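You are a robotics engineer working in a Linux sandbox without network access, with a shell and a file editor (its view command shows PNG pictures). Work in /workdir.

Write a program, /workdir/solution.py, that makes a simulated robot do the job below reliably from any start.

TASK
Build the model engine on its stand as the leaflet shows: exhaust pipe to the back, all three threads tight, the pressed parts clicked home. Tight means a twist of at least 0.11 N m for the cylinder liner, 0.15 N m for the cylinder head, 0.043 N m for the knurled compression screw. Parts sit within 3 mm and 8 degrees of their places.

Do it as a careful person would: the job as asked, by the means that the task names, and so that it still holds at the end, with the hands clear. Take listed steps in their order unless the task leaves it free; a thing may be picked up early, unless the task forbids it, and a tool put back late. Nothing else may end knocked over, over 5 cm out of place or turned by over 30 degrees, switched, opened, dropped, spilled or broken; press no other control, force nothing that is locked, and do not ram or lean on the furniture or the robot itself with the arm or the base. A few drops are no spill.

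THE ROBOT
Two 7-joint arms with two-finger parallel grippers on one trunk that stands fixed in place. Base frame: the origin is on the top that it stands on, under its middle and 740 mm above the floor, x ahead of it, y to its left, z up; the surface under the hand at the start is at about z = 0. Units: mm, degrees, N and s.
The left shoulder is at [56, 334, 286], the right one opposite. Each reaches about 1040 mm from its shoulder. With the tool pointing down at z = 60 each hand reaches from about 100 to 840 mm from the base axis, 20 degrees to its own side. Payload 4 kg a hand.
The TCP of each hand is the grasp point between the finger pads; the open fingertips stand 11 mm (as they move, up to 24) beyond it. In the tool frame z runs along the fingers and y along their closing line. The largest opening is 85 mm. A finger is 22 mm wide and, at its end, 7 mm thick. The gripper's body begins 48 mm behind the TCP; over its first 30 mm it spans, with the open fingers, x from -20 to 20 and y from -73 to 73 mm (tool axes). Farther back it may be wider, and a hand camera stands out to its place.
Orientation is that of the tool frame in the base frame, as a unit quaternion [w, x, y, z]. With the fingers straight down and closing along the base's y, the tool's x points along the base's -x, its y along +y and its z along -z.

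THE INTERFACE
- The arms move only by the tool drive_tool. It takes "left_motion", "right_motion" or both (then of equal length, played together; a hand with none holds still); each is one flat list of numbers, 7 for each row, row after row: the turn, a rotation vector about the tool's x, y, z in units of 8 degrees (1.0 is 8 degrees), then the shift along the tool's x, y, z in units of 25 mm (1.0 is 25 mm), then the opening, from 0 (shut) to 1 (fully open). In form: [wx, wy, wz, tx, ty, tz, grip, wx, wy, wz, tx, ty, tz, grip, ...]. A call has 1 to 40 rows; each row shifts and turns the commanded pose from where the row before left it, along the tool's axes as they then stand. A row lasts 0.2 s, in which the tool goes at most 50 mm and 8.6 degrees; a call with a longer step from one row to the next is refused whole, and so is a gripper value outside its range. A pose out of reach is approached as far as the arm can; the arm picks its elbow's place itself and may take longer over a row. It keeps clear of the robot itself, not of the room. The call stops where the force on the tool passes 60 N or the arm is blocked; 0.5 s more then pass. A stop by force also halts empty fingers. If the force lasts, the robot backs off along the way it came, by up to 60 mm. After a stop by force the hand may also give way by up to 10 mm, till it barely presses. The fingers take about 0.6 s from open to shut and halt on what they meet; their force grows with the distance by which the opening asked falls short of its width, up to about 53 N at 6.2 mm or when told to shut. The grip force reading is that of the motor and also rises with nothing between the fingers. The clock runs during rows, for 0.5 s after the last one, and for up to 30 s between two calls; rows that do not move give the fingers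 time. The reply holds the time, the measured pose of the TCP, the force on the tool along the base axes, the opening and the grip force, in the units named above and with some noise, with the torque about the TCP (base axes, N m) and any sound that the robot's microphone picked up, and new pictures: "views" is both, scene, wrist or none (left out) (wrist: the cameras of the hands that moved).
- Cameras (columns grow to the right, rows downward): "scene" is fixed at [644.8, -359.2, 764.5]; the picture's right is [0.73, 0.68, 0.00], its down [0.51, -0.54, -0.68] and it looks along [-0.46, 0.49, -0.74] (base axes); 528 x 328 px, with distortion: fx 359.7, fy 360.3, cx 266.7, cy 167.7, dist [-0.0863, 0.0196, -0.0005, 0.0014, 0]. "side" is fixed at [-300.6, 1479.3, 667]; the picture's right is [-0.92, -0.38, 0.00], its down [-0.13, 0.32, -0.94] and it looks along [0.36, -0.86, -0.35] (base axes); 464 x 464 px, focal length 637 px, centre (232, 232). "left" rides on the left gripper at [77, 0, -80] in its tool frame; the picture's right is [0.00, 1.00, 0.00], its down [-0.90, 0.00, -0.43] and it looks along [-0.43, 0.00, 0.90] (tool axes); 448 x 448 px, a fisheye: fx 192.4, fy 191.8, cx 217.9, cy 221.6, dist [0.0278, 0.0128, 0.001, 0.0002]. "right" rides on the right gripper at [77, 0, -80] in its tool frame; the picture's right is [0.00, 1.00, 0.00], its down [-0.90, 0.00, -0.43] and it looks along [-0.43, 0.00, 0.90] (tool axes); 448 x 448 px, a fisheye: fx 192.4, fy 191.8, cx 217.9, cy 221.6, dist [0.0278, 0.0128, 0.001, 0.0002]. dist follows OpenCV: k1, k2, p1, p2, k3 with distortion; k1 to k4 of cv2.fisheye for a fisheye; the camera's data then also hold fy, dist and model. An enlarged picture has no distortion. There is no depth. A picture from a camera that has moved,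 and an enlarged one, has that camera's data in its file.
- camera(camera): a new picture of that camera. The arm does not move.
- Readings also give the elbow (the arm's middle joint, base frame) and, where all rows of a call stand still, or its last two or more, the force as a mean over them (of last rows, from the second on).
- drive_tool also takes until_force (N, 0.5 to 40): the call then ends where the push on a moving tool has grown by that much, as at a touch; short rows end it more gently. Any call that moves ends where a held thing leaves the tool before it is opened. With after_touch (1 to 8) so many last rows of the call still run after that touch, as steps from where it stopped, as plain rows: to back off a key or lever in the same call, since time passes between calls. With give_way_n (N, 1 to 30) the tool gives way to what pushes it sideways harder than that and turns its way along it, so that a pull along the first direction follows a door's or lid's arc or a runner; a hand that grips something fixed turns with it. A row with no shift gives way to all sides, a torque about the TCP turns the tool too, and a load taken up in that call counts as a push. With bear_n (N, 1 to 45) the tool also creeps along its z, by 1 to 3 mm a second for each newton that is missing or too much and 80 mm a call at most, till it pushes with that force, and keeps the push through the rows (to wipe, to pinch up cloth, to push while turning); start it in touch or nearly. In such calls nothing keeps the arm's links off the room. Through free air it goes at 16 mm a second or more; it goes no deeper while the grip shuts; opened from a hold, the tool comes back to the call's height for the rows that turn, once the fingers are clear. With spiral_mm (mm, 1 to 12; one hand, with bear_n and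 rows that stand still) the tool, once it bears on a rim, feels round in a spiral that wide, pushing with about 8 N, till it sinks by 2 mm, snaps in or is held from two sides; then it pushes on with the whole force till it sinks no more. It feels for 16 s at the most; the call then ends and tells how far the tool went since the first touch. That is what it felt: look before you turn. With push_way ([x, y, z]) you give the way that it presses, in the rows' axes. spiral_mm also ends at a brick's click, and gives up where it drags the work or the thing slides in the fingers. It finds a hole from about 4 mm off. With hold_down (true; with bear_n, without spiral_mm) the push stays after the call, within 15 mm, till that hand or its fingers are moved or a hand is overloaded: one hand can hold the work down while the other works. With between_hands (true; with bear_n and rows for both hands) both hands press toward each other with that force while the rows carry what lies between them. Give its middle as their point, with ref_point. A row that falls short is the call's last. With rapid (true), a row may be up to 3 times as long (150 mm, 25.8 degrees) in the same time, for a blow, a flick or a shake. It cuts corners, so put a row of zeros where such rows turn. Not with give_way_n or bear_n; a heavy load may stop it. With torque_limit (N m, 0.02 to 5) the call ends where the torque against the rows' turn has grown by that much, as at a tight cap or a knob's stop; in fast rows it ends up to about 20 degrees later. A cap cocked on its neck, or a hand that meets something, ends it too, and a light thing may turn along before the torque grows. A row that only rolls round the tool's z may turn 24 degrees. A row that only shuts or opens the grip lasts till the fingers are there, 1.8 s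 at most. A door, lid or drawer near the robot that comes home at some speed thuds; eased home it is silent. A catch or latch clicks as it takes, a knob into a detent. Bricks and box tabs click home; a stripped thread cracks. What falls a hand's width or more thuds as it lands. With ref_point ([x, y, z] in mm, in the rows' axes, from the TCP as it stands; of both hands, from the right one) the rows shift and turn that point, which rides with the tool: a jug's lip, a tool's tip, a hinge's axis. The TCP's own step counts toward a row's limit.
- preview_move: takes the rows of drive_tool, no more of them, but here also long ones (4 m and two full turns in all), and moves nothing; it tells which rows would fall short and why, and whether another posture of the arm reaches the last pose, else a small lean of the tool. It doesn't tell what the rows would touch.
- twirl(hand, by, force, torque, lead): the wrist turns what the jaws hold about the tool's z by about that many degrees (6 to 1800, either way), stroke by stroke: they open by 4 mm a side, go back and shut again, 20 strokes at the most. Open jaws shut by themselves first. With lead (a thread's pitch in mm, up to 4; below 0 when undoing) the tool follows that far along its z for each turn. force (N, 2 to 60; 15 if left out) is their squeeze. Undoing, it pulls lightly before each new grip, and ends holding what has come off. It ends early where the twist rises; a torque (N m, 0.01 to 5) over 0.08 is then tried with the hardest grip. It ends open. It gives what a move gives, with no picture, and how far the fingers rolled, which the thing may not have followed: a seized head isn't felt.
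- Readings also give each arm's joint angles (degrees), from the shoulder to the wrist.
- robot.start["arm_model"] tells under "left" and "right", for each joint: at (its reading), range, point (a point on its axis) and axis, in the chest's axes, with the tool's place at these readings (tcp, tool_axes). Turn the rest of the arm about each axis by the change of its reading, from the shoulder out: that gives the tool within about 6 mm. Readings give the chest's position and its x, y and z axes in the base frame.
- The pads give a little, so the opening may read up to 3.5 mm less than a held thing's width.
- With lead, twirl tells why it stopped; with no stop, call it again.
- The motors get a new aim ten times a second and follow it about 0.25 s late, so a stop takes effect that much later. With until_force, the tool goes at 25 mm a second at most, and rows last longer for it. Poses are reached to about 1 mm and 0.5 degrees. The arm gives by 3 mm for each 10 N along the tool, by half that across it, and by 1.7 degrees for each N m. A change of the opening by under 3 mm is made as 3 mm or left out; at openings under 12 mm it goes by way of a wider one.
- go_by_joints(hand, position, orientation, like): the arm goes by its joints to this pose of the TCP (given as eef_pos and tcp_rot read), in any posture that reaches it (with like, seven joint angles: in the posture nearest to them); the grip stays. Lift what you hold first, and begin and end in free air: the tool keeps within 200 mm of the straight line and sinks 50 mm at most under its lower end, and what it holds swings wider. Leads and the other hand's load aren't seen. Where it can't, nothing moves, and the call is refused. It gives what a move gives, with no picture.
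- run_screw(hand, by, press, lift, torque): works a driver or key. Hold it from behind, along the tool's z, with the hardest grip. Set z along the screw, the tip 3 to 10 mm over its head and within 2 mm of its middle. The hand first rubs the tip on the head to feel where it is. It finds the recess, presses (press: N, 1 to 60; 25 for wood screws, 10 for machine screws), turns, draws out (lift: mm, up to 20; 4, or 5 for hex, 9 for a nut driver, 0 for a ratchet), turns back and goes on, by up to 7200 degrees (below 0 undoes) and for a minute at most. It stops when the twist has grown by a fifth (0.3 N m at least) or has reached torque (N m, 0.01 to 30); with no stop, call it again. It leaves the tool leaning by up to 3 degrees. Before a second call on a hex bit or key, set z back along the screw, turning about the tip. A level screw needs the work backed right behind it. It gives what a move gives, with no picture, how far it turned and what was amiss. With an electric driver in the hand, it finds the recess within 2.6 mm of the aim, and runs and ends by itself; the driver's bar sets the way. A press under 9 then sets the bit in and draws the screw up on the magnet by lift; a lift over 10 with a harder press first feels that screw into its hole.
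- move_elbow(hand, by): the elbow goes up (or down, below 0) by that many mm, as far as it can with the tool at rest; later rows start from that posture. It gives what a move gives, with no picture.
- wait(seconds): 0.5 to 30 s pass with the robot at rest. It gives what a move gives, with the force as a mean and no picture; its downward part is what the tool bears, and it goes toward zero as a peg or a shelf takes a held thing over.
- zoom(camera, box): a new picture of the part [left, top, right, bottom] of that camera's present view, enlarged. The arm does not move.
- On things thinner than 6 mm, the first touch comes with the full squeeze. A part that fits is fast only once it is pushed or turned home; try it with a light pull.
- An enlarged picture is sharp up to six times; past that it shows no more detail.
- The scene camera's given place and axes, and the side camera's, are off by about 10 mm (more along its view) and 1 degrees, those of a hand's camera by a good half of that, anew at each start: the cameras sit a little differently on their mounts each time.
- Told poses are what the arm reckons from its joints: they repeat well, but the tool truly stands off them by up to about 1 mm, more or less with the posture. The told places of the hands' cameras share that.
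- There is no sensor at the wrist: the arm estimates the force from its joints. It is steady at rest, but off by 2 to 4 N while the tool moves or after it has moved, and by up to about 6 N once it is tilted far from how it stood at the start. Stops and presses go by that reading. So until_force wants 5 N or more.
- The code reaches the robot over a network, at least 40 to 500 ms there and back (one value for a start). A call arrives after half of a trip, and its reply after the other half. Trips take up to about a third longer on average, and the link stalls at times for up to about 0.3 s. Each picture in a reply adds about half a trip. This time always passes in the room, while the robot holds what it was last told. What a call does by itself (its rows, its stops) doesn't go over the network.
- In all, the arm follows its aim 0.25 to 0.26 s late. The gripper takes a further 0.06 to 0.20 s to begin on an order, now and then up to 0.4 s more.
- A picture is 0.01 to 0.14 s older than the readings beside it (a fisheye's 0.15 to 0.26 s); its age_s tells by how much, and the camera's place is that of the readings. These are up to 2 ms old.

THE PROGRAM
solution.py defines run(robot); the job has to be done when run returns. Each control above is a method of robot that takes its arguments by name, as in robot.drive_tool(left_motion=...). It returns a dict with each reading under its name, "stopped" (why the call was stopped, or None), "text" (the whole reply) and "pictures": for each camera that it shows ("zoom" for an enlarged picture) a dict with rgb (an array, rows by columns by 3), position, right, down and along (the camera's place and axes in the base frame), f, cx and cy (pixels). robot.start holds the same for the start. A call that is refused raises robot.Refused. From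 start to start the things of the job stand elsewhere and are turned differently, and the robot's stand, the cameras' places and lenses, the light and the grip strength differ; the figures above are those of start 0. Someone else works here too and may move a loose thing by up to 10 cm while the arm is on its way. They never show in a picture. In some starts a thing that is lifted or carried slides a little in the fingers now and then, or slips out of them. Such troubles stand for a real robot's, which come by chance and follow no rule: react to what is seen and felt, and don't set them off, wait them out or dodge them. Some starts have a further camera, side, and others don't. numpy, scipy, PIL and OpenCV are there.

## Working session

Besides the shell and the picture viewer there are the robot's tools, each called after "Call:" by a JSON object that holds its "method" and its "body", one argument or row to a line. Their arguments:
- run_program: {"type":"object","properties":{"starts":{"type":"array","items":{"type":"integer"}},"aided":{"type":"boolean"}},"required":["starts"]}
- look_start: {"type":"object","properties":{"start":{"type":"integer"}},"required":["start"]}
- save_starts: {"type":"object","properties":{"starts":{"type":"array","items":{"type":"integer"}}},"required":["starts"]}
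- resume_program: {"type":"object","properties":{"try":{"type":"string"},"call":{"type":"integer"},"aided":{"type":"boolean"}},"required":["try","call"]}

Start 0 reads:
clock: 0.0
left_eef_pos: [452.8, 301.0, 312.0]
left_tcp_rot: [0.001, 0.0, 1.0, 0.0]
left_force: [0.0, 0.0, 0.0]
left_wrist_torque: [0.0, 0.0, 0.0]
left_width: 85.1
left_grasp_force: 0.0
left_joint angles: [-44.6, 28.9, -75.8, 90.3, 28.2, 82.9, 146.9]
left_elbow: [193.8, 475.9, 657.0]
right_eef_pos: [368.3, -77.1, 359.9]
right_tcp_rot: [0.0, 0.001, 1.0, 0.0]
right_force: [0.0, 0.0, 0.0]
right_wrist_torque: [0.0, 0.0, 0.0]
right_width: 85.1
right_grasp_force: 0.1
right_joint angles: [27.0, 12.6, -15.8, 83.0, 3.4, 84.9, 137.3]
right_elbow: [142.9, -293.9, 697.1]
chest position: [0.0, -0.1, 285.9]
chest axes: [[1.0, -0.0004, 0.0], [0.0004, 1.0, 0.0], [0.0, 0.0, 1.0]]
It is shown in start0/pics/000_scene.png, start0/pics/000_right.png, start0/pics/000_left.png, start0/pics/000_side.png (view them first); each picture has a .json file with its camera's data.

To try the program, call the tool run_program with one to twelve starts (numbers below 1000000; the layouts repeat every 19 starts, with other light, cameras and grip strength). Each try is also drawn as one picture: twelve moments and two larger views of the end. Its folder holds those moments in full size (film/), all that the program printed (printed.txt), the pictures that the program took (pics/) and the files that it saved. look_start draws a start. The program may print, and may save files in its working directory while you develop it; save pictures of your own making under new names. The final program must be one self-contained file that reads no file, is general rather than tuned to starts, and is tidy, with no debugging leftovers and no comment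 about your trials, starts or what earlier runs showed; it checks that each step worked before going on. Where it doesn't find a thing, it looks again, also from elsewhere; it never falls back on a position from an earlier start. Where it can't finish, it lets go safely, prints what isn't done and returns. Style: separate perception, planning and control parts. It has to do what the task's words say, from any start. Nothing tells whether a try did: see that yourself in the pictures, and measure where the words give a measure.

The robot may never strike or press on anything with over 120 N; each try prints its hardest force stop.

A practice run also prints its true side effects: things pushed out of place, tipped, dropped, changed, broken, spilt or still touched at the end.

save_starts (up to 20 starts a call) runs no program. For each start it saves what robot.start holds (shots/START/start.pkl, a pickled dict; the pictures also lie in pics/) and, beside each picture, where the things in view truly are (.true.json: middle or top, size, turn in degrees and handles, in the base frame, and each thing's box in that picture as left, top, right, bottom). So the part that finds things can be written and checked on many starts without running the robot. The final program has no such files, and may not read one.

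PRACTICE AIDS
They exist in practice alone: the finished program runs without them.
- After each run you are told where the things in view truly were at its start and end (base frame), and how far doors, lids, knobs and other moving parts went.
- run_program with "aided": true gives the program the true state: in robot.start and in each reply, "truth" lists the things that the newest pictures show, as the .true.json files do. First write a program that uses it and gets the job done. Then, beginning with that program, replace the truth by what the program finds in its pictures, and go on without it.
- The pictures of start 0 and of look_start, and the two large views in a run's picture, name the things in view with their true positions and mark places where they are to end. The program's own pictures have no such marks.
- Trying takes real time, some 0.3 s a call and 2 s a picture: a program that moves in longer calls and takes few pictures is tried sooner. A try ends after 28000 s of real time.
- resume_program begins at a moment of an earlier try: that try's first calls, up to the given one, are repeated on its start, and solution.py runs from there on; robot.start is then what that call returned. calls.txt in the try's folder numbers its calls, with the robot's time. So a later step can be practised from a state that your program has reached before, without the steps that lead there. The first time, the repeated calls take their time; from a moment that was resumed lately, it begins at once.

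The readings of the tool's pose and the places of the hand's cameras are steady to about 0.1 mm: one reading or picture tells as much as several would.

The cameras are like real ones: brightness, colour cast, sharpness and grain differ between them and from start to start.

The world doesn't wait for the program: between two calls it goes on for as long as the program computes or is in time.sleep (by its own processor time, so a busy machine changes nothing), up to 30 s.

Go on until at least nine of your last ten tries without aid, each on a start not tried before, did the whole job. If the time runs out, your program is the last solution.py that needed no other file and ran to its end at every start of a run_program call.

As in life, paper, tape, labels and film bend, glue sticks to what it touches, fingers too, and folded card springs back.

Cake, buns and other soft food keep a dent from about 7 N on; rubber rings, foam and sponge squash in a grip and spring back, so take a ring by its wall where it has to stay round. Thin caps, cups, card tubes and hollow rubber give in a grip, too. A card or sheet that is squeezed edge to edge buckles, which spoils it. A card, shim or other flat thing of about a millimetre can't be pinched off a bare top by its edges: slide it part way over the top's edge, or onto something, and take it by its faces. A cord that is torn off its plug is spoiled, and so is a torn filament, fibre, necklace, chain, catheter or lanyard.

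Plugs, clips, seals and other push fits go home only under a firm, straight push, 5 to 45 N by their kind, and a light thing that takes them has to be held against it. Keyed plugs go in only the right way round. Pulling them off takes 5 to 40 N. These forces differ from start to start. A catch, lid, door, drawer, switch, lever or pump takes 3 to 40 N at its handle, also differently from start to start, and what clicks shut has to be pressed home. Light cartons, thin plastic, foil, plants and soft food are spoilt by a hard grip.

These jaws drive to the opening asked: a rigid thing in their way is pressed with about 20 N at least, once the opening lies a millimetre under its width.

```bash
cd /workdir; ls -laR . | head -60; cat start0/pics/*.json; nproc; free -g; python3 -c "import cv2, numpy, scipy; print(cv2.__version__, numpy.__version__, scipy.__version__)"
```

```text
.:
total 16
drwxr-xr-x  4 agent agent 4096 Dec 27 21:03 .
drwxr-xr-x 22 root  root  4096 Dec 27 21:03 ..
drwxr-xr-x  2 agent agent 4096 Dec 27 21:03 pics
drwxr-xr-x  3 agent agent 4096 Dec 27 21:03 start0

./pics:
total 8
drwxr-xr-x 2 agent agent 4096 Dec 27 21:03 .
drwxr-xr-x 4 agent agent 4096 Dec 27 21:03 ..

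./start0:
total 12
drwxr-xr-x 3 agent agent 4096 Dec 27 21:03 .
drwxr-xr-x 4 agent agent 4096 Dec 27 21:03 ..
drwxr-xr-x 2 agent agent 4096 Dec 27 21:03 pics

./start0/pics:
total 1184
drwxr-xr-x 2 agent agent   4096 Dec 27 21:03 .
drwxr-xr-x 3 agent agent   4096 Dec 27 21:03 ..
-rw-r--r-- 1 agent agent    264 Jan  1  1970 000_left.json
-rw-r--r-- 1 agent agent 273016 Jan  1  1970 000_left.png
-rw-r--r-- 1 agent agent    265 Jan  1  1970 000_right.json
-rw-r--r-- 1 agent agent 288023 Jan  1  1970 000_right.png
-rw-r--r-- 1 agent agent    273 Jan  1  1970 000_scene.json
-rw-r--r-- 1 agent agent 303733 Jan  1  1970 000_scene.png
-rw-r--r-- 1 agent agent    197 Jan  1  1970 000_side.json
-rw-r--r-- 1 agent agent 312678 Jan  1  1970 000_side.png
{"position": [376.0, 300.7, 391.4], "right": [-0.0017, 1.0, 0.0006], "down": [0.902, 0.0013, 0.4317], "along": [0.4317, 0.0013, -0.902], "f": 192.4, "cx": 217.9, "cy": 221.6, "fy": 191.8, "dist": [0.0278, 0.0128, 0.001, 0.0002], "model": "fisheye", "age_s": 0.175}{"position": [291.4, -76.4, 440.4], "right": [-0.0002, 1.0, 0.001], "down": [0.9024, -0.0002, 0.4308], "along": [0.4308, 0.001, -0.9024], "f": 192.4, "cx": 217.9, "cy": 221.6, "fy": 191.8, "dist": [0.0278, 0.0128, 0.001, 0.0002], "model": "fisheye", "age_s": 0.211}{"position": [644.8, -359.2, 764.5], "right": [0.7288, 0.6848, 0.0], "down": [0.505, -0.5374, -0.6754], "along": [-0.4625, 0.4922, -0.7374], "f": 359.7, "cx": 266.7, "cy": 167.7, "fy": 360.3, "dist": [-0.0863, 0.0196, -0.0005, 0.0014, 0], "model": "radial", "age_s": 0.092}{"position": [-300.6, 1479.3, 667.0], "right": [-0.9231, -0.3846, 0.0], "down": [-0.1349, 0.3237, -0.9365], "along": [0.3601, -0.8645, -0.3507], "f": 637.4, "cx": 232.0, "cy": 232.0, "age_s": 0.07}2
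               total        used        free      shared  buff/cache   available
Mem:               3           0           3           0           0           3
Swap:              0           0           0
4.12.0 2.3.5 1.16.1
```

View /workdir/start0/pics/000_scene.png

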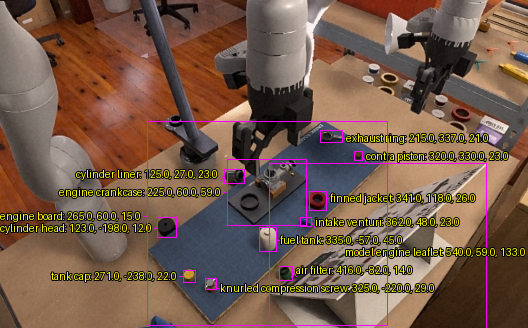

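View /workdir/start0/pics/000_right.png

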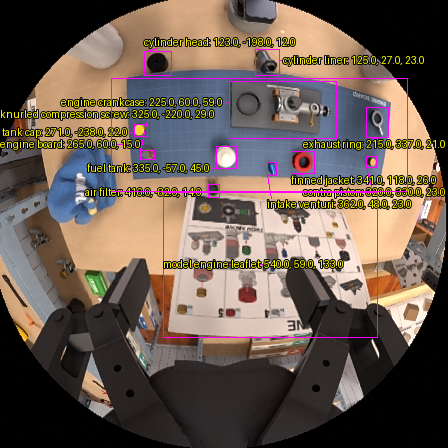

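View /workdir/start0/pics/000_left.png

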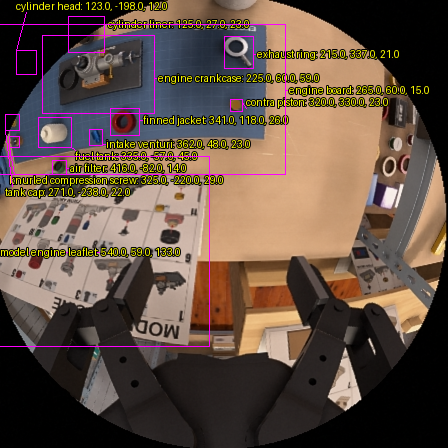

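View /workdir/start0/pics/000_side.png

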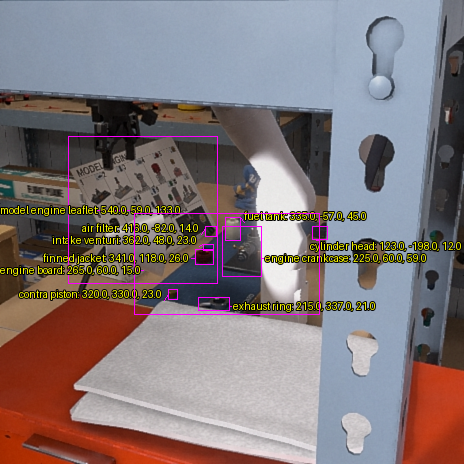

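Call:
{"method": "save_starts", "body": {
  "starts": [0,1,2,3,4,5,6,7,8,9,10,11,12,13,14,15,16,17,18]
}}

```text
shots/0: start.pkl, pics/000_scene.true.json, pics/000_right.true.json, pics/000_left.true.json, pics/000_side.true.json
shots/1: start.pkl, pics/000_scene.true.json, pics/000_right.true.json, pics/000_left.true.json, pics/000_side.true.json
shots/2: start.pkl, pics/000_scene.true.json, pics/000_right.true.json, pics/000_left.true.json, pics/000_side.true.json
shots/3: start.pkl, pics/000_scene.true.json, pics/000_right.true.json, pics/000_left.true.json, pics/000_side.true.json
shots/4: start.pkl, pics/000_scene.true.json, pics/000_right.true.json, pics/000_left.true.json, pics/000_side.true.json
shots/5: start.pkl, pics/000_scene.true.json, pics/000_right.true.json, pics/000_left.true.json, pics/000_side.true.json
shots/6: start.pkl, pics/000_scene.true.json, pics/000_right.true.json, pics/000_left.true.json, pics/000_side.true.json
shots/7: start.pkl, pics/000_scene.true.json, pics/000_right.true.json, pics/000_left.true.json, pics/000_side.true.json
shots/8: start.pkl, pics/000_scene.true.json, pics/000_right.true.json, pics/000_left.true.json, pics/000_side.true.json
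shots/9: start.pkl, pics/000_scene.true.json, pics/000_right.true.json, pics/000_left.true.json, pics/000_side.true.json
shots/10: start.pkl, pics/000_scene.true.json, pics/000_right.true.json, pics/000_left.true.json, pics/000_side.true.json
shots/11: start.pkl, pics/000_scene.true.json, pics/000_right.true.json, pics/000_left.true.json, pics/000_side.true.json
shots/12: start.pkl, pics/000_scene.true.json, pics/000_right.true.json, pics/000_left.true.json, pics/000_side.true.json
shots/13: start.pkl, pics/000_scene.true.json, pics/000_right.true.json, pics/000_left.true.json, pics/000_side.true.json
shots/14: start.pkl, pics/000_scene.true.json, pics/000_right.true.json, pics/000_left.true.json, pics/000_side.true.json
shots/15: start.pkl, pics/000_scene.true.json, pics/000_right.true.json, pics/000_left.true.json, pics/000_side.true.json
shots/16: start.pkl, pics/000_scene.true.json, pics/000_right.true.json, pics/000_left.true.json, pics/000_side.true.json
shots/17: start.pkl, pics/000_scene.true.json, pics/000_right.true.json, pics/000_left.true.json, pics/000_side.true.json
shots/18: start.pkl, pics/000_scene.true.json, pics/000_right.true.json, pics/000_left.true.json, pics/000_side.true.json
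```

```bash
cd /workdir; ls -la shots/0 shots/0/pics; cat shots/0/pics/000_right.true.json; echo; python3 -c "
import pickle
d=pickle.load(open('shots/0/start.pkl','rb'))
for k,v in d.items():
    if k=='pictures':
        for c,p in v.items(): print(c,{a:(b if a!='rgb' else b.shape) for a,b in p.items()})
    else: print(k,repr(v))
"
```

```text
shots/0:
total 2332
drwxr-xr-x  3 agent agent    4096 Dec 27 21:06 .
drwxr-xr-x 21 agent agent    4096 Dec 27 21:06 ..
drwxr-xr-x  2 agent agent    4096 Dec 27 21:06 pics
-rw-r--r--  1 agent agent 2374979 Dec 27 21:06 start.pkl

shots/0/pics:
total 1176
drwxr-xr-x 2 agent agent   4096 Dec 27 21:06 .
drwxr-xr-x 3 agent agent   4096 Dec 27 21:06 ..
-rw-r--r-- 1 agent agent    264 Jan  1  1970 000_left.json
-rw-r--r-- 1 agent agent 263983 Jan  1  1970 000_left.png
-rw-r--r-- 1 agent agent   2219 Jan  1  1970 000_left.true.json
-rw-r--r-- 1 agent agent    265 Jan  1  1970 000_right.json
-rw-r--r-- 1 agent agent 279720 Jan  1  1970 000_right.png
-rw-r--r-- 1 agent agent   2237 Jan  1  1970 000_right.true.json
-rw-r--r-- 1 agent agent    273 Jan  1  1970 000_scene.json
-rw-r--r-- 1 agent agent 298568 Jan  1  1970 000_scene.png
-rw-r--r-- 1 agent agent   2243 Jan  1  1970 000_scene.true.json
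-rw-r--r-- 1 agent agent    197 Jan  1  1970 000_side.json
-rw-r--r-- 1 agent agent 313473 Jan  1  1970 000_side.png
-rw-r--r-- 1 agent agent   2155 Jan  1  1970 000_side.true.json
{"time_s": 0.0, "things": [{"name": "exhaust ring", "centre": [215.0, 337.0, 21.0], "size": [42.0, 67.0, 12.0], "yaw": -55.0, "tilt": 0, "foot_top_z": [15.0, 27.0], "box": [366, 107, 388, 137]}, {"name": "finned jacket", "centre": [341.0, 118.0, 26.0], "size": [44.0, 44.0, 22.0], "yaw": 62.0, "tilt": 0, "foot_top_z": [15.0, 37.0], "box": [291, 151, 314, 173]}, {"name": "fuel tank", "centre": [335.0, -57.0, 45.0], "size": [40.0, 40.0, 59.0], "yaw": 92.0, "tilt": 0, "foot_top_z": [15.0, 74.0], "box": [216, 146, 236, 168]}, {"name": "cylinder liner", "centre": [125.0, 27.0, 23.0], "size": [37.0, 37.0, 52.0], "yaw": 166.0, "tilt": 119, "foot_top_z": [-9.0, 56.0], "box": [255, 49, 279, 75]}, {"name": "contra piston", "centre": [320.0, 330.0, 23.0], "size": [21.0, 21.0, 15.0], "yaw": -90.0, "tilt": 0, "foot_top_z": [15.0, 30.0], "box": [366, 156, 376, 167]}, {"name": "cylinder head", "centre": [123.0, -198.0, 12.0], "size": [42.0, 42.0, 23.0], "yaw": -132.0, "tilt": 0, "foot_top_z": [0.0, 23.0], "box": [144, 51, 171, 75]}, {"name": "knurled compression screw", "centre": [325.0, -220.0, 29.0], "size": [30.0, 16.0, 28.0], "yaw": -90.0, "tilt": 0, "foot_top_z": [15.0, 43.0], "box": [140, 150, 154, 159]}, {"name": "intake venturi", "centre": [362.0, 48.0, 23.0], "size": [16.0, 16.0, 26.0], "yaw": -70.0, "tilt": 90, "foot_top_z": [12.0, 34.0], "box": [267, 162, 276, 175]}, {"name": "air filter", "centre": [416.0, -82.0, 14.0], "size": [24.0, 24.0, 24.0], "yaw": -53.0, "tilt": 141, "foot_top_z": [-6.0, 34.0], "box": [208, 184, 219, 197]}, {"name": "tank cap", "centre": [271.0, -238.0, 22.0], "size": [23.0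, 23.0, 14.0], "yaw": 167.0, "tilt": 0, "foot_top_z": [15.0, 29.0], "box": [134, 124, 147, 136]}, {"name": "model engine leaflet", "centre": [540.0, 59.0, 133.0], "size": [420.0, 193.0, 265.0], "yaw": -97.0, "tilt": 0, "foot_top_z": [0.0, 265.0], "box": [163, 192, 377, 337]}, {"name": "engine crankcase", "centre": [225.0, 60.0, 59.0], "size": [210.0, 100.0, 88.0], "yaw": -90.0, "tilt": 0, "foot_top_z": [15.0, 103.0], "box": [229, 81, 336, 138]}, {"name": "engine board", "centre": [265.0, 60.0, 15.0], "size": [660.0, 240.0, 29.0], "yaw": -90.0, "tilt": 0, "foot_top_z": [0.0, 29.0], "box": [111, 78, 407, 191]}]}
stopped None
text 'clock: 0.0\nleft_eef_pos: [452.8, 301.0, 312.0]\nleft_tcp_rot: [0.001, 0.0, 1.0, 0.0]\nleft_force: [0.0, 0.0, 0.0]\nleft_wrist_torque: [0.0, 0.0, 0.0]\nleft_width: 85.1\nleft_grasp_force: 0.0\nleft_joint angles: [-44.6, 28.9, -75.8, 90.3, 28.2, 82.9, 146.9]\nleft_elbow: [193.8, 475.9, 657.0]\nright_eef_pos: [368.3, -77.1, 359.9]\nright_tcp_rot: [0.0, 0.001, 1.0, 0.0]\nright_force: [0.0, 0.0, 0.0]\nright_wrist_torque: [0.0, 0.0, 0.0]\nright_width: 85.1\nright_grasp_force: 0.1\nright_joint angles: [27.0, 12.6, -15.8, 83.0, 3.4, 84.9, 137.3]\nright_elbow: [142.9, -293.9, 697.1]\nchest position: [0.0, -0.1, 285.9]\nchest axes: [[1.0, -0.0004, 0.0], [0.0004, 1.0, 0.0], [0.0, 0.0, 1.0]]'
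clock 0.0
left_eef_pos [452.8, 301.0, 312.0]
left_tcp_rot [0.001, 0.0, 1.0, 0.0]
left_force [0.0, 0.0, 0.0]
left_wrist_torque [0.0, 0.0, 0.0]
left_width 85.1
left_grasp_force 0.0
left_joint angles [-44.6, 28.9, -75.8, 90.3, 28.2, 82.9, 146.9]
left_elbow [193.8, 475.9, 657.0]
right_eef_pos [368.3, -77.1, 359.9]
right_tcp_rot [0.0, 0.001, 1.0, 0.0]
right_force [0.0, 0.0, 0.0]
right_wrist_torque [0.0, 0.0, 0.0]
right_width 85.1
right_grasp_force 0.1
right_joint angles [27.0, 12.6, -15.8, 83.0, 3.4, 84.9, 137.3]
right_elbow [142.9, -293.9, 697.1]
chest position [0.0, -0.1, 285.9]
chest axes [[1.0, -0.0004, 0.0], [0.0004, 1.0, 0.0], [0.0, 0.0, 1.0]]
scene {'position': array([ 644.8, -359.2,  764.5]), 'right': array([0.7288, 0.6848, 0.    ]), 'down': array([ 0.505 , -0.5374, -0.6754]), 'along': array([-0.4625,  0.4922, -0.7374]), 'f': 359.7, 'cx': 266.7, 'cy': 167.7, 'fy': 360.3, 'dist': array([-0.0863,  0.0196, -0.0005,  0.0014,  0.    ]), 'model': 'radial', 'age_s': 0.092, 'rgb': (328, 528, 3)}
right {'position': array([291.4, -76.4, 440.4]), 'right': array([-2.e-04,  1.e+00,  1.e-03]), 'down': array([ 9.024e-01, -2.000e-04,  4.308e-01]), 'along': array([ 0.4308,  0.001 , -0.9024]), 'f': 192.4, 'cx': 217.9, 'cy': 221.6, 'fy': 191.8, 'dist': array([0.0278, 0.0128, 0.001 , 0.0002]), 'model': 'fisheye', 'age_s': 0.211, 'rgb': (448, 448, 3)}
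left {'position': array([376. , 300.7, 391.4]), 'right': array([-1.7e-03,  1.0e+00,  6.0e-04]), 'down': array([0.902 , 0.0013, 0.4317]), 'along': array([ 0.4317,  0.0013, -0.902 ]), 'f': 192.4, 'cx': 217.9, 'cy': 221.6, 'fy': 191.8, 'dist': array([0.0278, 0.0128, 0.001 , 0.0002]), 'model': 'fisheye', 'age_s': 0.175, 'rgb': (448, 448, 3)}
side {'position': array([-300.6, 1479.3,  667. ]), 'right': array([-0.9231, -0.3846,  0.    ]), 'down': array([-0.1349,  0.3237, -0.9365]), 'along': array([ 0.3601, -0.8645, -0.3507]), 'f': 637.4, 'cx': 232.0, 'cy': 232.0, 'age_s': 0.07, 'rgb': (464, 464, 3)}
arm_model {'left': {'at': [-44.64, 28.93, -75.83, 90.32, 28.23, 82.87, 146.94], 'range': [[-175.0, 175.0], [-126.0, 126.0], [-175.0, 175.0], [2.0, 145.0], [-175.0, 175.0], [-117.0, 117.0], [-175.0, 175.0]], 'point': [[60.0, 330.0, -128.3], [56.2, 333.8, 0.0], [124.1, 409.9, 184.2], [193.8, 476.5, 371.3], [364.4, 358.8, 348.6], [452.5, 301.3, 335.5], [452.5, 301.1, 168.1]], 'axis': [[0.0, 0.0, -1.0], [-0.7027, 0.7115, 0.0], [0.3442, 0.3399, 0.8752], [0.4317, 0.7705, -0.469], [0.8318, -0.5412, -0.1233], [0.5454, 0.8382, 0.0004], [0.0009, -0.0001, -1.0]], 'slides': [False, False, False, False, False, False, False], 'tcp': [452.6, 301.1, 26.0], 'tool_axes': [[-1.0, -0.0001, -0.0009], [-0.0001, 1.0, -0.0001], [0.0009, -0.0001, -1.0]]}, 'right': {'at': [26.98, 12.59, -15.77, 82.95, 3.41, 84.91, 137.27], 'range': [[-175.0, 175.0], [-126.0, 126.0], [-175.0, 175.0], [2.0, 145.0], [-175.0, 175.0], [-117.0, 117.0], [-175.0, 175.0]], 'point': [[60.0, -330.0, -128.3], [62.4, -334.8, 0.0], [106.2, -319.7, 205.4], [142.8, -294.1, 411.1], [291.1, -148.7, 393.0], [368.5, -77.0, 383.6], [368.4, -76.8, 216.1]], 'axis': [[0.0, 0.0, 1.0], [-0.4537, 0.8911, 0.0], [-0.1943, -0.0989, -0.9759], [-0.673, 0.7372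, 0.0593], [-0.7321, -0.6754, 0.0885], [-0.6781, 0.735, 0.0], [-0.0002, -0.0001, 1.0]], 'slides': [False, False, False, False, False, False, False], 'tcp': [368.5, -76.8, 74.1], 'tool_axes': [[-1.0, 0.0007, -0.0002], [0.0007, 1.0, 0.0002], [0.0002, 0.0001, -1.0]]}}
```

```bash
cd /workdir; python3 -c "
import json,pickle,glob
for s in range(19):
    th={}
    for f in glob.glob(f'shots/{s}/pics/*.true.json'):
        for t in json.load(open(f))['things']: th[t['name']]=t
    d=pickle.load(open(f'shots/{s}/start.pkl','rb'))
    print('== start',s,d['left_eef_pos'],d['left_tcp_rot'],d['right_eef_pos'],d['right_tcp_rot'],d['chest position'],d['pictures']['scene']['position'])
    for n in sorted(th):
        t=th[n]; print('   %-28s'%n,t['centre'],t['size'],t['yaw'],t['tilt'],t['foot_top_z'],{k:v for k,v in t.items() if k not in('name','centre','size','yaw','tilt','foot_top_z','box')} or '')
"
```

```text
== start 0 [452.8, 301.0, 312.0] [0.001, 0.0, 1.0, 0.0] [368.3, -77.1, 359.9] [0.0, 0.001, 1.0, 0.0] [0.0, -0.1, 285.9] [ 644.8 -359.2  764.5]
   air filter                   [416.0, -82.0, 14.0] [24.0, 24.0, 24.0] -53.0 141 [-6.0, 34.0] 
   contra piston                [320.0, 330.0, 23.0] [21.0, 21.0, 15.0] -90.0 0 [15.0, 30.0] 
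   cylinder head                [123.0, -198.0, 12.0] [42.0, 42.0, 23.0] -132.0 0 [0.0, 23.0] 
   cylinder liner               [125.0, 27.0, 23.0] [37.0, 37.0, 52.0] 166.0 119 [-9.0, 56.0] 
   engine board                 [265.0, 60.0, 15.0] [660.0, 240.0, 29.0] -90.0 0 [0.0, 29.0] 
   engine crankcase             [225.0, 60.0, 59.0] [210.0, 100.0, 88.0] -90.0 0 [15.0, 103.0] 
   exhaust ring                 [215.0, 337.0, 21.0] [42.0, 67.0, 12.0] -55.0 0 [15.0, 27.0] 
   finned jacket                [341.0, 118.0, 26.0] [44.0, 44.0, 22.0] 62.0 0 [15.0, 37.0] 
   fuel tank                    [335.0, -57.0, 45.0] [40.0, 40.0, 59.0] 92.0 0 [15.0, 74.0] 
   intake venturi               [362.0, 48.0, 23.0] [16.0, 16.0, 26.0] -70.0 90 [12.0, 34.0] 
   knurled compression screw    [325.0, -220.0, 29.0] [30.0, 16.0, 28.0] -90.0 0 [15.0, 43.0] 
   model engine leaflet         [540.0, 59.0, 133.0] [420.0, 193.0, 265.0] -97.0 0 [0.0, 265.0] 
   tank cap                     [271.0, -238.0, 22.0] [23.0, 23.0, 14.0] 167.0 0 [15.0, 29.0] 
== start 1 [430.9, 161.3, 304.1] [0.0, 0.0, 1.0, 0.0] [435.3, -148.7, 292.0] [0.0, 0.001, 1.0, 0.0] [-0.1, -0.3, 285.9] [734.7 479.1 661.6]
   air filter                   [355.0, -54.0, 27.0] [24.0, 24.0, 24.0] 148.0 0 [15.0, 39.0] Traceback (most recent call last):
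  File "<string>", line 10, in <module>
    t=th[n]; print('   %-28s'%n,t['centre'],t['size'],t['yaw'],t['tilt'],t['foot_top_z'],{k:v for k,v in t.items() if k not in('name','centre','size','yaw','tilt','foot_top_z','box')} or '')
                                            ~^^^^^^^^
KeyError: 'size'
```

```bash
cd /workdir; python3 -c "
import json,pickle,glob
for s in range(1,19):
    th={}
    for f in glob.glob(f'shots/{s}/pics/*.true.json'):
        for t in json.load(open(f))['things']: 
            if t['name'] not in th or 'size' in t: th[t['name']]=t
    d=pickle.load(open(f'shots/{s}/start.pkl','rb'))
    print('== start',s,d['left_eef_pos'],d['right_eef_pos'],d['chest position'],d['pictures']['scene']['position'], list(d['pictures']))
    for n in sorted(th):
        t=th[n]
        if 'size' not in t: print('   ',t); continue
        print('   %-10s'%n[:10],*[int(x) for x in t['centre']],'|',*[int(x) for x in t['size']],'|',int(t['yaw']),t['tilt'],'|',*[int(x) for x in t['foot_top_z']],{k:v for k,v in t.items() if k not in('name','centre','size','yaw','tilt','foot_top_z','box')} or '')
"
```

```text
== start 1 [430.9, 161.3, 304.1] [435.3, -148.7, 292.0] [-0.1, -0.3, 285.9] [734.7 479.1 661.6] ['scene', 'right', 'left', 'side']
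   air filter 355 -54 27 | 24 24 24 | 148 0 | 15 39 
    {'name': 'club t-shirt', 'centre': [444.0, -465.0, 35.0], 'corners': [[416.0, -565.0, 6.0], [546.0, -529.0, 8.0], [482.0, -380.0, 10.0], [335.0, -397.0, 4.0]], 'top_z': 127.0, 'own_corners': [[363.0, -461.0, 2.0], [439.0, -442.0, 1.0], [460.0, -563.0, 1.0], [383.0, -392.0, 3.0]], 'lies_open': 0.17, 'neck': [535.0, -518.0, 2.0], 'box': [388, 392, 464, 464]}
   contra pis 370 280 23 | 21 21 15 | -90 0 | 15 30 
   cylinder h 183 -313 20 | 42 42 23 | 27 30 | -2 43 
   cylinder l 87 218 16 | 37 37 52 | 122 98 | -12 44 
   engine boa 315 10 15 | 660 240 29 | -90 0 | 0 29 
   engine cra 275 10 59 | 210 100 88 | -90 0 | 15 103 
   exhaust ri 265 287 21 | 42 67 12 | -55 0 | 15 27 
   finned jac 377 190 26 | 44 44 22 | 165 0 | 15 37 
   fuel tank  396 -207 45 | 40 40 59 | -54 0 | 15 74 
   intake ven 460 192 8 | 16 16 26 | -3 90 | -1 17 
   knurled co 375 -270 29 | 30 16 28 | -90 0 | 15 43 
   model engi 589 -50 133 | 420 193 265 | -93 0 | 0 265 
   tank cap   282 -225 22 | 23 23 14 | -43 0 | 15 29 
== start 2 [461.3, 287.8, 306.9] [451.6, -86.9, 271.8] [0.2, 0.0, 285.8] [-162.3  340.2  864.5] ['scene', 'right', 'left', 'side']
   air filter 352 147 27 | 24 24 24 | 124 0 | 15 39 
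   contra pis 320 280 23 | 21 21 15 | -90 0 | 15 30 
   cylinder h 132 -275 21 | 42 42 23 | -103 32 | -3 44 
   cylinder l 87 184 16 | 37 37 52 | -147 98 | -6 39 
   engine boa 265 10 15 | 660 240 29 | -90 0 | 0 29 
   engine cra 225 10 59 | 210 100 88 | -90 0 | 15 103 
   exhaust ri 215 287 21 | 42 67 12 | -55 0 | 15 27 
   finned jac 274 164 26 | 44 44 22 | 142 0 | 15 37 
   fuel tank  268 -157 45 | 40 40 59 | 66 0 | 15 74 
   intake ven 372 -6 23 | 16 16 26 | -169 90 | 13 33 
   knurled co 325 -270 29 | 30 16 28 | -90 0 | 15 43 
   model engi 511 -52 133 | 420 193 265 | -89 0 | 0 265 
   tank cap   256 -333 12 | 23 23 14 | -47 37 | -2 27 
== start 3 [402.6, 222.7, 368.8] [366.4, -85.4, 333.7] [-0.1, -0.0, 286.0] [ 864.6 -278.5  677.9] ['scene', 'right', 'left', 'side']
   air filter 404 136 27 | 24 24 24 | 10 0 | 15 39 
   contra pis 370 280 23 | 21 21 15 | -90 0 | 15 30 
   cylinder h 247 -175 27 | 42 42 23 | -64 0 | 15 38 
   cylinder l 152 173 16 | 37 37 52 | 154 98 | -12 45 
   engine boa 315 10 15 | 660 240 29 | -90 0 | 0 29 
   engine cra 275 10 59 | 210 100 88 | -90 0 | 15 103 
   exhaust ri 265 287 21 | 42 67 12 | -55 0 | 15 27 
   finned jac 337 206 26 | 44 44 22 | -77 0 | 15 37 
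   fuel tank  383 -63 45 | 40 40 59 | 1 0 | 15 74 
   intake ven 423 223 23 | 16 16 26 | 154 90 | 13 33 
   knurled co 375 -270 29 | 30 16 28 | -90 0 | 15 43 
   model engi 608 69 133 | 420 193 265 | -91 0 | 0 265 
   tank cap   285 -308 22 | 23 23 14 | 99 0 | 15 29 
== start 4 [428.5, 166.2, 312.5] [418.3, -191.1, 325.6] [0.1, -0.0, 286.0] [-91.8 339.6 812.7] ['scene', 'right', 'left', 'side']
   air filter 396 -89 27 | 24 24 24 | -17 0 | 15 39 
    {'name': 'club t-shirt', 'centre': [444.0, -515.0, 35.0], 'corners': [[416.0, -615.0, 6.0], [546.0, -579.0, 8.0], [482.0, -430.0, 10.0], [335.0, -447.0, 4.0]], 'top_z': 127.0, 'own_corners': [[363.0, -511.0, 2.0], [439.0, -492.0, 1.0], [460.0, -613.0, 1.0], [383.0, -442.0, 3.0]], 'lies_open': 0.17, 'neck': [535.0, -568.0, 2.0], 'box': [125, 455, 204, 464]}
   contra pis 370 230 23 | 21 21 15 | -90 0 | 15 30 
   cylinder h 328 -359 27 | 42 42 23 | 171 0 | 15 38 
   cylinder l 129 8 16 | 37 37 52 | -149 98 | -12 45 
   engine boa 315 -40 15 | 660 240 29 | -90 0 | 0 29 
   engine cra 275 -40 59 | 210 100 88 | -90 0 | 15 103 
   exhaust ri 265 237 21 | 42 67 12 | -55 0 | 15 27 
   finned jac 431 181 26 | 44 44 22 | 95 0 | 15 37 
   fuel tank  391 -248 45 | 40 40 59 | -86 0 | 15 74 
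   intake ven 429 -175 23 | 16 16 26 | 141 90 | 13 33 
   knurled co 375 -320 29 | 30 16 28 | -90 0 | 15 43 
   model engi 597 -51 133 | 420 193 265 | -86 0 | 0 265 
   tank cap   236 -287 22 | 23 23 14 | 78 0 | 15 29 
== start 5 [466.3, 278.9, 290.4] [452.9, -80.3, 281.0] [-0.0, -0.0, 285.8] [-105.1  374.9  859.1] ['scene', 'right', 'left', 'side']
   air filter 376 233 27 | 24 24 24 | -79 0 | 15 39 
   contra pis 320 280 23 | 21 21 15 | -90 0 | 15 30 
   cylinder h 231 -148 27 | 42 42 23 | -134 0 | 15 38 
   cylinder l 173 209 31 | 37 37 52 | 52 98 | 3 60 
   engine boa 265 10 15 | 660 240 29 | -90 0 | 0 29 
   engine cra 225 10 59 | 210 100 88 | -90 0 | 15 103 
   exhaust ri 215 287 21 | 42 67 12 | -55 0 | 15 27 
   finned jac 357 -60 26 | 44 44 22 | -33 0 | 15 37 
   fuel tank  363 -150 45 | 40 40 59 | -177 0 | 15 74 
   intake ven 384 -8 23 | 16 16 26 | -94 90 | 13 33 
   knurled co 325 -270 29 | 30 16 28 | -90 0 | 15 43 
   model engi 548 33 133 | 420 193 265 | -91 0 | 0 265 
   tank cap   205 -297 22 | 23 23 14 | -109 0 | 15 29 
== start 6 [453.1, 433.5, 294.1] [375.8, 13.1, 328.2] [-0.1, 0.2, 285.7] [ 842.6 -302.8  649.4] ['scene', 'right', 'left', 'side']
   air filter 412 250 27 | 24 24 24 | 41 0 | 15 39 
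   contra pis 370 330 23 | 21 21 15 | -90 0 | 15 30 
   cylinder h 170 -220 12 | 42 42 23 | 49 0 | 0 23 
   cylinder l 180 42 24 | 37 37 52 | -169 73 | -2 49 
   engine boa 315 60 15 | 660 240 29 | -90 0 | 0 29 
   engine cra 275 60 59 | 210 100 88 | -90 0 | 15 103 
   exhaust ri 265 337 21 | 42 67 12 | -55 0 | 15 27 
   finned jac 397 73 26 | 44 44 22 | -114 0 | 15 37 
   fuel tank  378 -9 45 | 40 40 59 | 125 0 | 15 74 
   intake ven 404 172 23 | 16 16 26 | 37 90 | 13 33 
   knurled co 375 -220 29 | 30 16 28 | -90 0 | 15 43 
   model engi 572 30 133 | 420 193 265 | -94 0 | 0 265 
   tank cap   321 -214 22 | 23 23 14 | 97 0 | 15 29 
== start 7 [368.1, 77.7, 341.5] [500.1, -448.4, 311.9] [-0.0, -0.1, 285.9] [-72.8 318.7 853.5] ['scene', 'right', 'left', 'side']
   air filter 431 -302 27 | 24 24 24 | 163 0 | 15 39 
   carbon arm 658 -785 213 | 115 26 5 | -176 0 | 210 215 
    {'name': 'club t-shirt', 'centre': [444.0, -565.0, 35.0], 'corners': [[416.0, -665.0, 6.0], [546.0, -629.0, 8.0], [482.0, -480.0, 10.0], [335.0, -497.0, 4.0]], 'top_z': 127.0, 'own_corners': [[363.0, -561.0, 2.0], [439.0, -542.0, 1.0], [460.0, -663.0, 1.0], [383.0, -492.0, 3.0]], 'lies_open': 0.17, 'neck': [535.0, -618.0, 2.0], 'box': [311, 312, 420, 426]}
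   contra pis 370 180 23 | 21 21 15 | -90 0 | 15 30 
   cylinder h 237 -282 27 | 42 42 23 | 111 0 | 15 38 
   cylinder l 155 -114 16 | 37 37 52 | 119 98 | -12 45 
   engine boa 315 -90 15 | 660 240 29 | -90 0 | 0 29 
   engine cra 275 -90 59 | 210 100 88 | -90 0 | 15 103 
   exhaust ri 265 187 21 | 42 67 12 | -55 0 | 15 27 
   finned jac 371 116 26 | 44 44 22 | 100 0 | 15 37 
   fuel tank  410 -219 45 | 40 40 59 | -47 0 | 15 74 
   intake ven 344 -261 23 | 16 16 26 | 101 90 | 13 33 
   knurled co 375 -370 29 | 30 16 28 | -90 0 | 15 43 
   model engi 588 -22 133 | 420 193 265 | -84 0 | 0 265 
   tank cap   254 -452 7 | 23 23 14 | 111 180 | 0 14 
== start 8 [438.6, 321.6, 313.8] [434.5, -150.0, 324.7] [0.0, 0.1, 286.0] [128.9 485.7 871.5] ['scene', 'right', 'left', 'side']
   air filter 416 207 27 | 24 24 24 | -105 0 | 15 39 
    {'name': 'club t-shirt', 'centre': [444.0, -465.0, 35.0], 'corners': [[416.0, -565.0, 6.0], [546.0, -528.0, 8.0], [482.0, -380.0, 10.0], [336.0, -397.0, 4.0]], 'top_z': 127.0, 'own_corners': [[363.0, -460.0, 2.0], [439.0, -442.0, 1.0], [460.0, -563.0, 1.0], [383.0, -392.0, 3.0]], 'lies_open': 0.17, 'neck': [536.0, -518.0, 2.0], 'box': [108, 177, 190, 234]}
   contra pis 370 280 23 | 21 21 15 | -90 0 | 15 30 
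   cylinder h 218 -336 20 | 42 42 23 | -49 27 | -4 43 
   cylinder l 275 164 31 | 37 37 52 | 82 98 | 5 58 
   engine boa 315 10 15 | 660 240 29 | -90 0 | 0 29 
   engine cra 275 10 59 | 210 100 88 | -90 0 | 15 103 
   exhaust ri 265 287 21 | 42 67 12 | -55 0 | 15 27 
   finned jac 388 -56 26 | 44 44 22 | 90 0 | 15 37 
   fuel tank  364 -179 45 | 40 40 59 | -112 0 | 15 74 
   intake ven 427 -192 23 | 16 16 26 | 175 90 | 13 33 
   knurled co 375 -270 29 | 30 16 28 | -90 0 | 15 43 
   model engi 577 122 133 | 420 193 265 | -97 0 | 0 265 
   tank cap   229 -251 22 | 23 23 14 | -109 0 | 15 29 
== start 9 [385.5, 250.7, 365.5] [441.5, -129.2, 310.3] [-0.0, -0.0, 285.9] [-87.  317.3 868.1] ['scene', 'right', 'left', 'side']
   air filter 420 8 27 | 24 24 24 | 91 0 | 15 39 
    {'name': 'club t-shirt', 'centre': [444.0, -465.0, 35.0], 'corners': [[416.0, -565.0, 6.0], [546.0, -529.0, 8.0], [482.0, -380.0, 10.0], [335.0, -397.0, 4.0]], 'top_z': 127.0, 'own_corners': [[363.0, -461.0, 2.0], [439.0, -442.0, 1.0], [460.0, -563.0, 1.0], [383.0, -392.0, 3.0]], 'lies_open': 0.17, 'neck': [535.0, -518.0, 2.0], 'box': [0, 182, 65, 255]}
   contra pis 370 280 23 | 21 21 15 | -90 0 | 15 30 
   cylinder h 262 -350 12 | 42 42 23 | 45 0 | 0 23 
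   cylinder l 176 -14 23 | 37 37 52 | 161 76 | -2 48 
   engine boa 315 10 15 | 660 240 29 | -90 0 | 0 29 
   engine cra 275 10 59 | 210 100 88 | -90 0 | 15 103 
   exhaust ri 265 287 21 | 42 67 12 | -55 0 | 15 27 
   finned jac 418 182 26 | 44 44 22 | -147 0 | 15 37 
   fuel tank  431 -112 45 | 40 40 59 | 164 0 | 15 74 
   intake ven 424 107 23 | 16 16 26 | -170 90 | 12 34 
   knurled co 375 -270 29 | 30 16 28 | -90 0 | 15 43 
   model engi 596 51 133 | 420 193 265 | -87 0 | 0 265 
   tank cap   291 -147 22 | 23 23 14 | 91 0 | 15 29 
== start 10 [387.0, 248.8, 326.3] [436.4, -145.7, 346.5] [0.1, 0.1, 285.8] [903.6  68.  708.5] ['scene', 'right', 'left', 'side']
   air filter 402 197 27 | 24 24 24 | -173 0 | 15 39 
    {'name': 'club t-shirt', 'centre': [444.0, -465.0, 35.0], 'corners': [[416.0, -565.0, 6.0], [546.0, -529.0, 8.0], [482.0, -380.0, 10.0], [335.0, -397.0, 4.0]], 'top_z': 127.0, 'own_corners': [[363.0, -461.0, 2.0], [439.0, -442.0, 1.0], [460.0, -563.0, 1.0], [383.0, -392.0, 3.0]], 'lies_open': 0.17, 'neck': [535.0, -518.0, 2.0], 'box': [237, 122, 318, 196]}
   contra pis 370 280 23 | 21 21 15 | -90 0 | 15 30 
   cylinder h 201 -333 20 | 42 42 23 | -147 28 | -4 44 
   cylinder l 162 -1 16 | 37 37 52 | -162 98 | -10 42 
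   engine boa 315 10 15 | 660 240 29 | -90 0 | 0 29 
   engine cra 275 10 59 | 210 100 88 | -90 0 | 15 103 
   exhaust ri 265 287 21 | 42 67 12 | -55 0 | 15 27 
   finned jac 388 98 26 | 44 44 22 | -88 0 | 15 37 
   fuel tank  334 -188 45 | 40 40 59 | -179 0 | 15 74 
   intake ven 429 164 23 | 16 16 26 | 82 90 | 13 33 
   knurled co 375 -270 29 | 30 16 28 | -90 0 | 15 43 
   model engi 580 -29 133 | 420 193 265 | -93 0 | 0 265 
   tank cap   289 -291 22 | 23 23 14 | 21 0 | 15 29 
== start 11 [496.3, 382.9, 314.0] [374.5, -40.2, 283.4] [-0.2, 0.1, 285.7] [ 990.6  280.4 1149.3] ['scene', 'right', 'left', 'side']
   air filter 412 225 27 | 24 24 24 | 88 0 | 15 39 
   contra pis 370 280 23 | 21 21 15 | -90 0 | 15 30 
   cylinder h 291 -251 27 | 42 42 23 | 145 0 | 15 38 
   cylinder l 158 114 16 | 37 37 52 | 164 98 | -10 42 
   engine boa 315 10 15 | 660 240 29 | -90 0 | 0 29 
   engine cra 275 10 59 | 210 100 88 | -90 0 | 15 103 
   exhaust ri 265 287 21 | 42 67 12 | -55 0 | 15 27 
   finned jac 372 108 26 | 44 44 22 | -171 0 | 15 37 
   fuel tank  378 -40 45 | 40 40 59 | -167 0 | 15 74 
   intake ven 348 -107 23 | 16 16 26 | 75 90 | 13 33 
   knurled co 375 -270 29 | 30 16 28 | -90 0 | 15 43 
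   model engi 568 48 133 | 420 193 265 | -95 0 | 0 265 
   tank cap   197 -305 22 | 23 23 14 | 142 0 | 15 29 
== start 12 [469.9, 272.3, 314.3] [366.5, -84.5, 349.1] [0.0, 0.0, 285.9] [ 149.9 -666.4  587.3] ['scene', 'right', 'left', 'side']
   air filter 471 87 12 | 24 24 24 | 86 180 | 0 24 
   contra pis 370 280 23 | 21 21 15 | -90 0 | 15 30 
   cylinder h 216 -237 27 | 42 42 23 | 2 0 | 15 38 
   cylinder l 169 149 20 | 37 37 52 | 120 108 | -13 53 
   engine boa 315 10 15 | 660 240 29 | -90 0 | 0 29 
   engine cra 275 10 59 | 210 100 88 | -90 0 | 15 103 
   exhaust ri 265 287 21 | 42 67 12 | -55 0 | 15 27 
   finned jac 384 200 26 | 44 44 22 | 165 0 | 15 37 
   fuel tank  423 -164 45 | 40 40 59 | 98 0 | 15 74 
   intake ven 413 -49 23 | 16 16 26 | -154 90 | 13 33 
   knurled co 375 -270 29 | 30 16 28 | -90 0 | 15 43 
   model engi 584 -44 133 | 420 193 265 | -90 0 | 0 265 
   tank cap   173 -144 7 | 23 23 14 | -143 0 | 0 14 
== start 13 [384.3, 251.6, 336.8] [363.8, -95.5, 360.2] [0.1, 0.0, 285.7] [ 857.5 -229.3  710. ] ['scene', 'right', 'left', 'side']
   air filter 358 166 27 | 24 24 24 | 62 0 | 15 39 
   contra pis 370 280 23 | 21 21 15 | -90 0 | 15 30 
   cylinder h 168 -214 12 | 42 42 23 | 154 0 | 0 23 
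   cylinder l 149 183 16 | 37 37 52 | -123 98 | -12 45 
   engine boa 315 10 15 | 660 240 29 | -90 0 | 0 29 
   engine cra 275 10 59 | 210 100 88 | -90 0 | 15 103 
   exhaust ri 265 287 21 | 42 67 12 | -55 0 | 15 27 
   finned jac 427 142 26 | 44 44 22 | -95 0 | 15 37 
   fuel tank  364 -194 45 | 40 40 59 | 29 0 | 15 74 
   intake ven 397 -128 23 | 16 16 26 | -175 90 | 13 33 
   knurled co 375 -270 29 | 30 16 28 | -90 0 | 15 43 
   model engi 594 47 133 | 420 193 265 | -90 0 | 0 265 
   tank cap   303 -337 7 | 23 23 14 | 138 0 | 0 14 
== start 14 [395.8, 233.7, 327.6] [449.2, -98.9, 295.0] [-0.0, 0.2, 285.8] [756.9 508.1 592.8] ['scene', 'right', 'left', 'side']
   air filter 479 20 12 | 24 24 24 | 137 176 | -1 25 
   contra pis 370 280 23 | 21 21 15 | -90 0 | 15 30 
   cylinder h 168 -281 12 | 42 42 23 | 6 0 | 0 23 
   cylinder l 149 190 16 | 37 37 52 | 171 98 | -13 45 
   engine boa 315 10 15 | 660 240 29 | -90 0 | 0 29 
   engine cra 275 10 59 | 210 100 88 | -90 0 | 15 103 
   exhaust ri 265 287 21 | 42 67 12 | -55 0 | 15 27 
   finned jac 425 96 26 | 44 44 22 | -80 0 | 15 37 
   fuel tank  374 32 45 | 40 40 59 | 78 0 | 15 74 
   intake ven 344 -85 23 | 16 16 26 | 163 90 | 13 33 
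   knurled co 375 -270 29 | 30 16 28 | -90 0 | 15 43 
   model engi 587 7 133 | 420 193 265 | -92 0 | 0 265 
   tank cap   295 -194 22 | 23 23 14 | 78 0 | 15 29 
== start 15 [461.6, 287.8, 283.5] [534.7, -95.9, 268.2] [-0.1, -0.1, 285.8] [-96.  366.1 856.3] ['scene', 'right', 'left', 'side']
   air filter 366 20 27 | 24 24 24 | 15 0 | 15 39 
    {'name': 'club t-shirt', 'centre': [444.0, -415.0, 35.0], 'corners': [[416.0, -515.0, 6.0], [546.0, -479.0, 8.0], [482.0, -330.0, 10.0], [335.0, -347.0, 4.0]], 'top_z': 127.0, 'own_corners': [[363.0, -411.0, 2.0], [439.0, -392.0, 1.0], [460.0, -513.0, 1.0], [383.0, -342.0, 3.0]], 'lies_open': 0.17, 'neck': [535.0, -468.0, 2.0], 'box': [412, 439, 464, 464]}
   contra pis 370 330 23 | 21 21 15 | -90 0 | 15 30 
   cylinder h 149 -94 12 | 42 42 23 | -120 0 | 0 23 
   cylinder l 214 219 31 | 37 37 52 | -144 98 | 4 59 
   engine boa 315 60 15 | 660 240 29 | -90 0 | 0 29 
   engine cra 275 60 59 | 210 100 88 | -90 0 | 15 103 
   exhaust ri 265 337 21 | 42 67 12 | -55 0 | 15 27 
   finned jac 371 129 26 | 44 44 22 | -53 0 | 15 37 
   fuel tank  396 -75 45 | 40 40 59 | 159 0 | 15 74 
   intake ven 395 270 23 | 16 16 26 | 149 90 | 13 33 
   knurled co 375 -220 29 | 30 16 28 | -90 0 | 15 43 
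   model engi 594 125 133 | 420 193 265 | -86 0 | 0 265 
   tank cap   234 -289 11 | 23 23 14 | 31 90 | -3 25 
== start 16 [420.5, 186.2, 297.9] [496.9, -220.9, 287.6] [-0.1, -0.1, 285.9] [1019.9 -230.7 1070.2] ['scene', 'right', 'left', 'side']
   air filter 384 -95 27 | 24 24 24 | 80 0 | 15 39 
    {'name': 'club t-shirt', 'centre': [444.0, -465.0, 35.0], 'corners': [[416.0, -565.0, 6.0], [546.0, -529.0, 8.0], [482.0, -380.0, 10.0], [335.0, -397.0, 4.0]], 'top_z': 127.0, 'own_corners': [[363.0, -461.0, 2.0], [439.0, -442.0, 1.0], [460.0, -563.0, 1.0], [383.0, -392.0, 3.0]], 'lies_open': 0.17, 'neck': [535.0, -518.0, 2.0], 'box': [217, 161, 237, 199]}
   contra pis 370 280 23 | 21 21 15 | -90 0 | 15 30 
   cylinder h 255 -348 20 | 42 42 23 | -172 90 | -5 46 
   cylinder l 214 162 31 | 37 37 52 | -140 98 | 8 54 
   engine boa 315 10 15 | 660 240 29 | -90 0 | 0 29 
   engine cra 275 10 59 | 210 100 88 | -90 0 | 15 103 
   exhaust ri 265 287 21 | 42 67 12 | -55 0 | 15 27 
   finned jac 397 -30 26 | 44 44 22 | 3 0 | 15 37 
   fuel tank  415 -151 45 | 40 40 59 | 0 0 | 15 74 
   intake ven 355 125 23 | 16 16 26 | 127 90 | 13 33 
   knurled co 375 -270 29 | 30 16 28 | -90 0 | 15 43 
   model engi 569 4 133 | 420 193 265 | -90 0 | 0 265 
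   tank cap   309 -302 22 | 23 23 14 | 0 0 | 15 29 
== start 17 [542.9, 16.8, 305.4] [370.4, -273.2, 348.3] [-0.0, -0.1, 285.9] [ 723.2 -431.4  781.6] ['scene', 'right', 'left', 'side']
   air filter 386 -226 27 | 24 24 24 | -161 0 | 15 39 
    {'name': 'club t-shirt', 'centre': [444.0, -565.0, 35.0], 'corners': [[416.0, -665.0, 6.0], [546.0, -629.0, 8.0], [482.0, -480.0, 10.0], [335.0, -497.0, 4.0]], 'top_z': 127.0, 'own_corners': [[363.0, -561.0, 2.0], [439.0, -542.0, 1.0], [460.0, -663.0, 1.0], [383.0, -492.0, 3.0]], 'lies_open': 0.17, 'neck': [535.0, -618.0, 2.0], 'box': [402, 100, 464, 198]}
   contra pis 370 180 23 | 21 21 15 | -90 0 | 15 30 
   cylinder h 232 -333 27 | 42 42 23 | -151 0 | 15 38 
   cylinder l 287 79 31 | 37 37 52 | -72 98 | 9 54 
   engine boa 315 -90 15 | 660 240 29 | -90 0 | 0 29 
   engine cra 275 -90 59 | 210 100 88 | -90 0 | 15 103 
   exhaust ri 265 187 21 | 42 67 12 | -55 0 | 15 27 
   finned jac 421 84 26 | 44 44 22 | -15 0 | 15 37 
   fuel tank  339 -313 45 | 40 40 59 | -35 0 | 15 74 
   intake ven 367 65 23 | 16 16 26 | 137 90 | 13 33 
   knurled co 375 -370 29 | 30 16 28 | -90 0 | 15 43 
   model engi 609 -52 133 | 420 193 265 | -90 0 | 0 265 
   tank cap   177 -299 7 | 23 23 14 | 90 0 | 0 14 
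== start 18 [436.0, 147.2, 318.0] [461.5, -287.2, 277.4] [0.0, -0.2, 286.0] [ 928.5 -228.8  680.3] ['scene', 'right', 'left', 'side']
   air filter 462 -98 12 | 24 24 24 | 85 90 | -3 26 
    {'name': 'club t-shirt', 'centre': [444.0, -515.0, 35.0], 'corners': [[416.0, -615.0, 6.0], [546.0, -579.0, 8.0], [482.0, -430.0, 10.0], [335.0, -447.0, 4.0]], 'top_z': 127.0, 'own_corners': [[363.0, -511.0, 2.0], [439.0, -492.0, 1.0], [460.0, -613.0, 1.0], [383.0, -442.0, 3.0]], 'lies_open': 0.17, 'neck': [535.0, -568.0, 2.0], 'box': [210, 153, 281, 214]}
   contra pis 370 230 23 | 21 21 15 | -90 0 | 15 30 
   cylinder h 346 -390 19 | 42 42 23 | -108 24 | -2 40 
   cylinder l 134 -15 16 | 37 37 52 | 130 98 | -7 40 
   engine boa 315 -40 15 | 660 240 29 | -90 0 | 0 29 
   engine cra 275 -40 59 | 210 100 88 | -90 0 | 15 103 
   exhaust ri 265 237 21 | 42 67 12 | -55 0 | 15 27 
   finned jac 421 89 26 | 44 44 22 | 147 0 | 15 37 
   fuel tank  416 -236 45 | 40 40 59 | 32 0 | 15 74 
   intake ven 427 -153 23 | 16 16 26 | -121 90 | 13 33 
   knurled co 375 -320 29 | 30 16 28 | -90 0 | 15 43 
   model engi 610 -2 133 | 420 193 265 | -91 0 | 0 265 
   tank cap   257 -176 22 | 23 23 14 | 121 0 | 15 29 
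```

```bash
cd /workdir; cat > solution.py <<'EOF'
import numpy as np
from PIL import Image
from scipy.spatial.transform import Rotation as Ro

def quat(R):
    x,y,z,w=Ro.from_matrix(R).as_quat(); return [w,x,y,z]
DOWN=np.array([[-1.,0,0],[0,1,0],[0,0,-1]])
def run(robot):
    print([a for a in dir(robot) if not a.startswith('_')])
    R=Ro.from_euler('y',-35,degrees=True).as_matrix()@DOWN
    r=robot.go_by_joints(hand='right',position=[330,40,330],orientation=quat(R))
    print(r['text'])
    r=robot.camera(camera='right')
    print(r['text'])
    for box in ([110,60,330,280],[110,80,220,190],[220,80,330,190],[110,170,220,280],[220,170,330,280]):
        r=robot.zoom(camera='right',box=box)
        p=r['pictures']['zoom']
        print(r['text'],{k:(v if k!='rgb' else v.shape) for k,v in p.items()})
EOF
```

```text
(no output)
```

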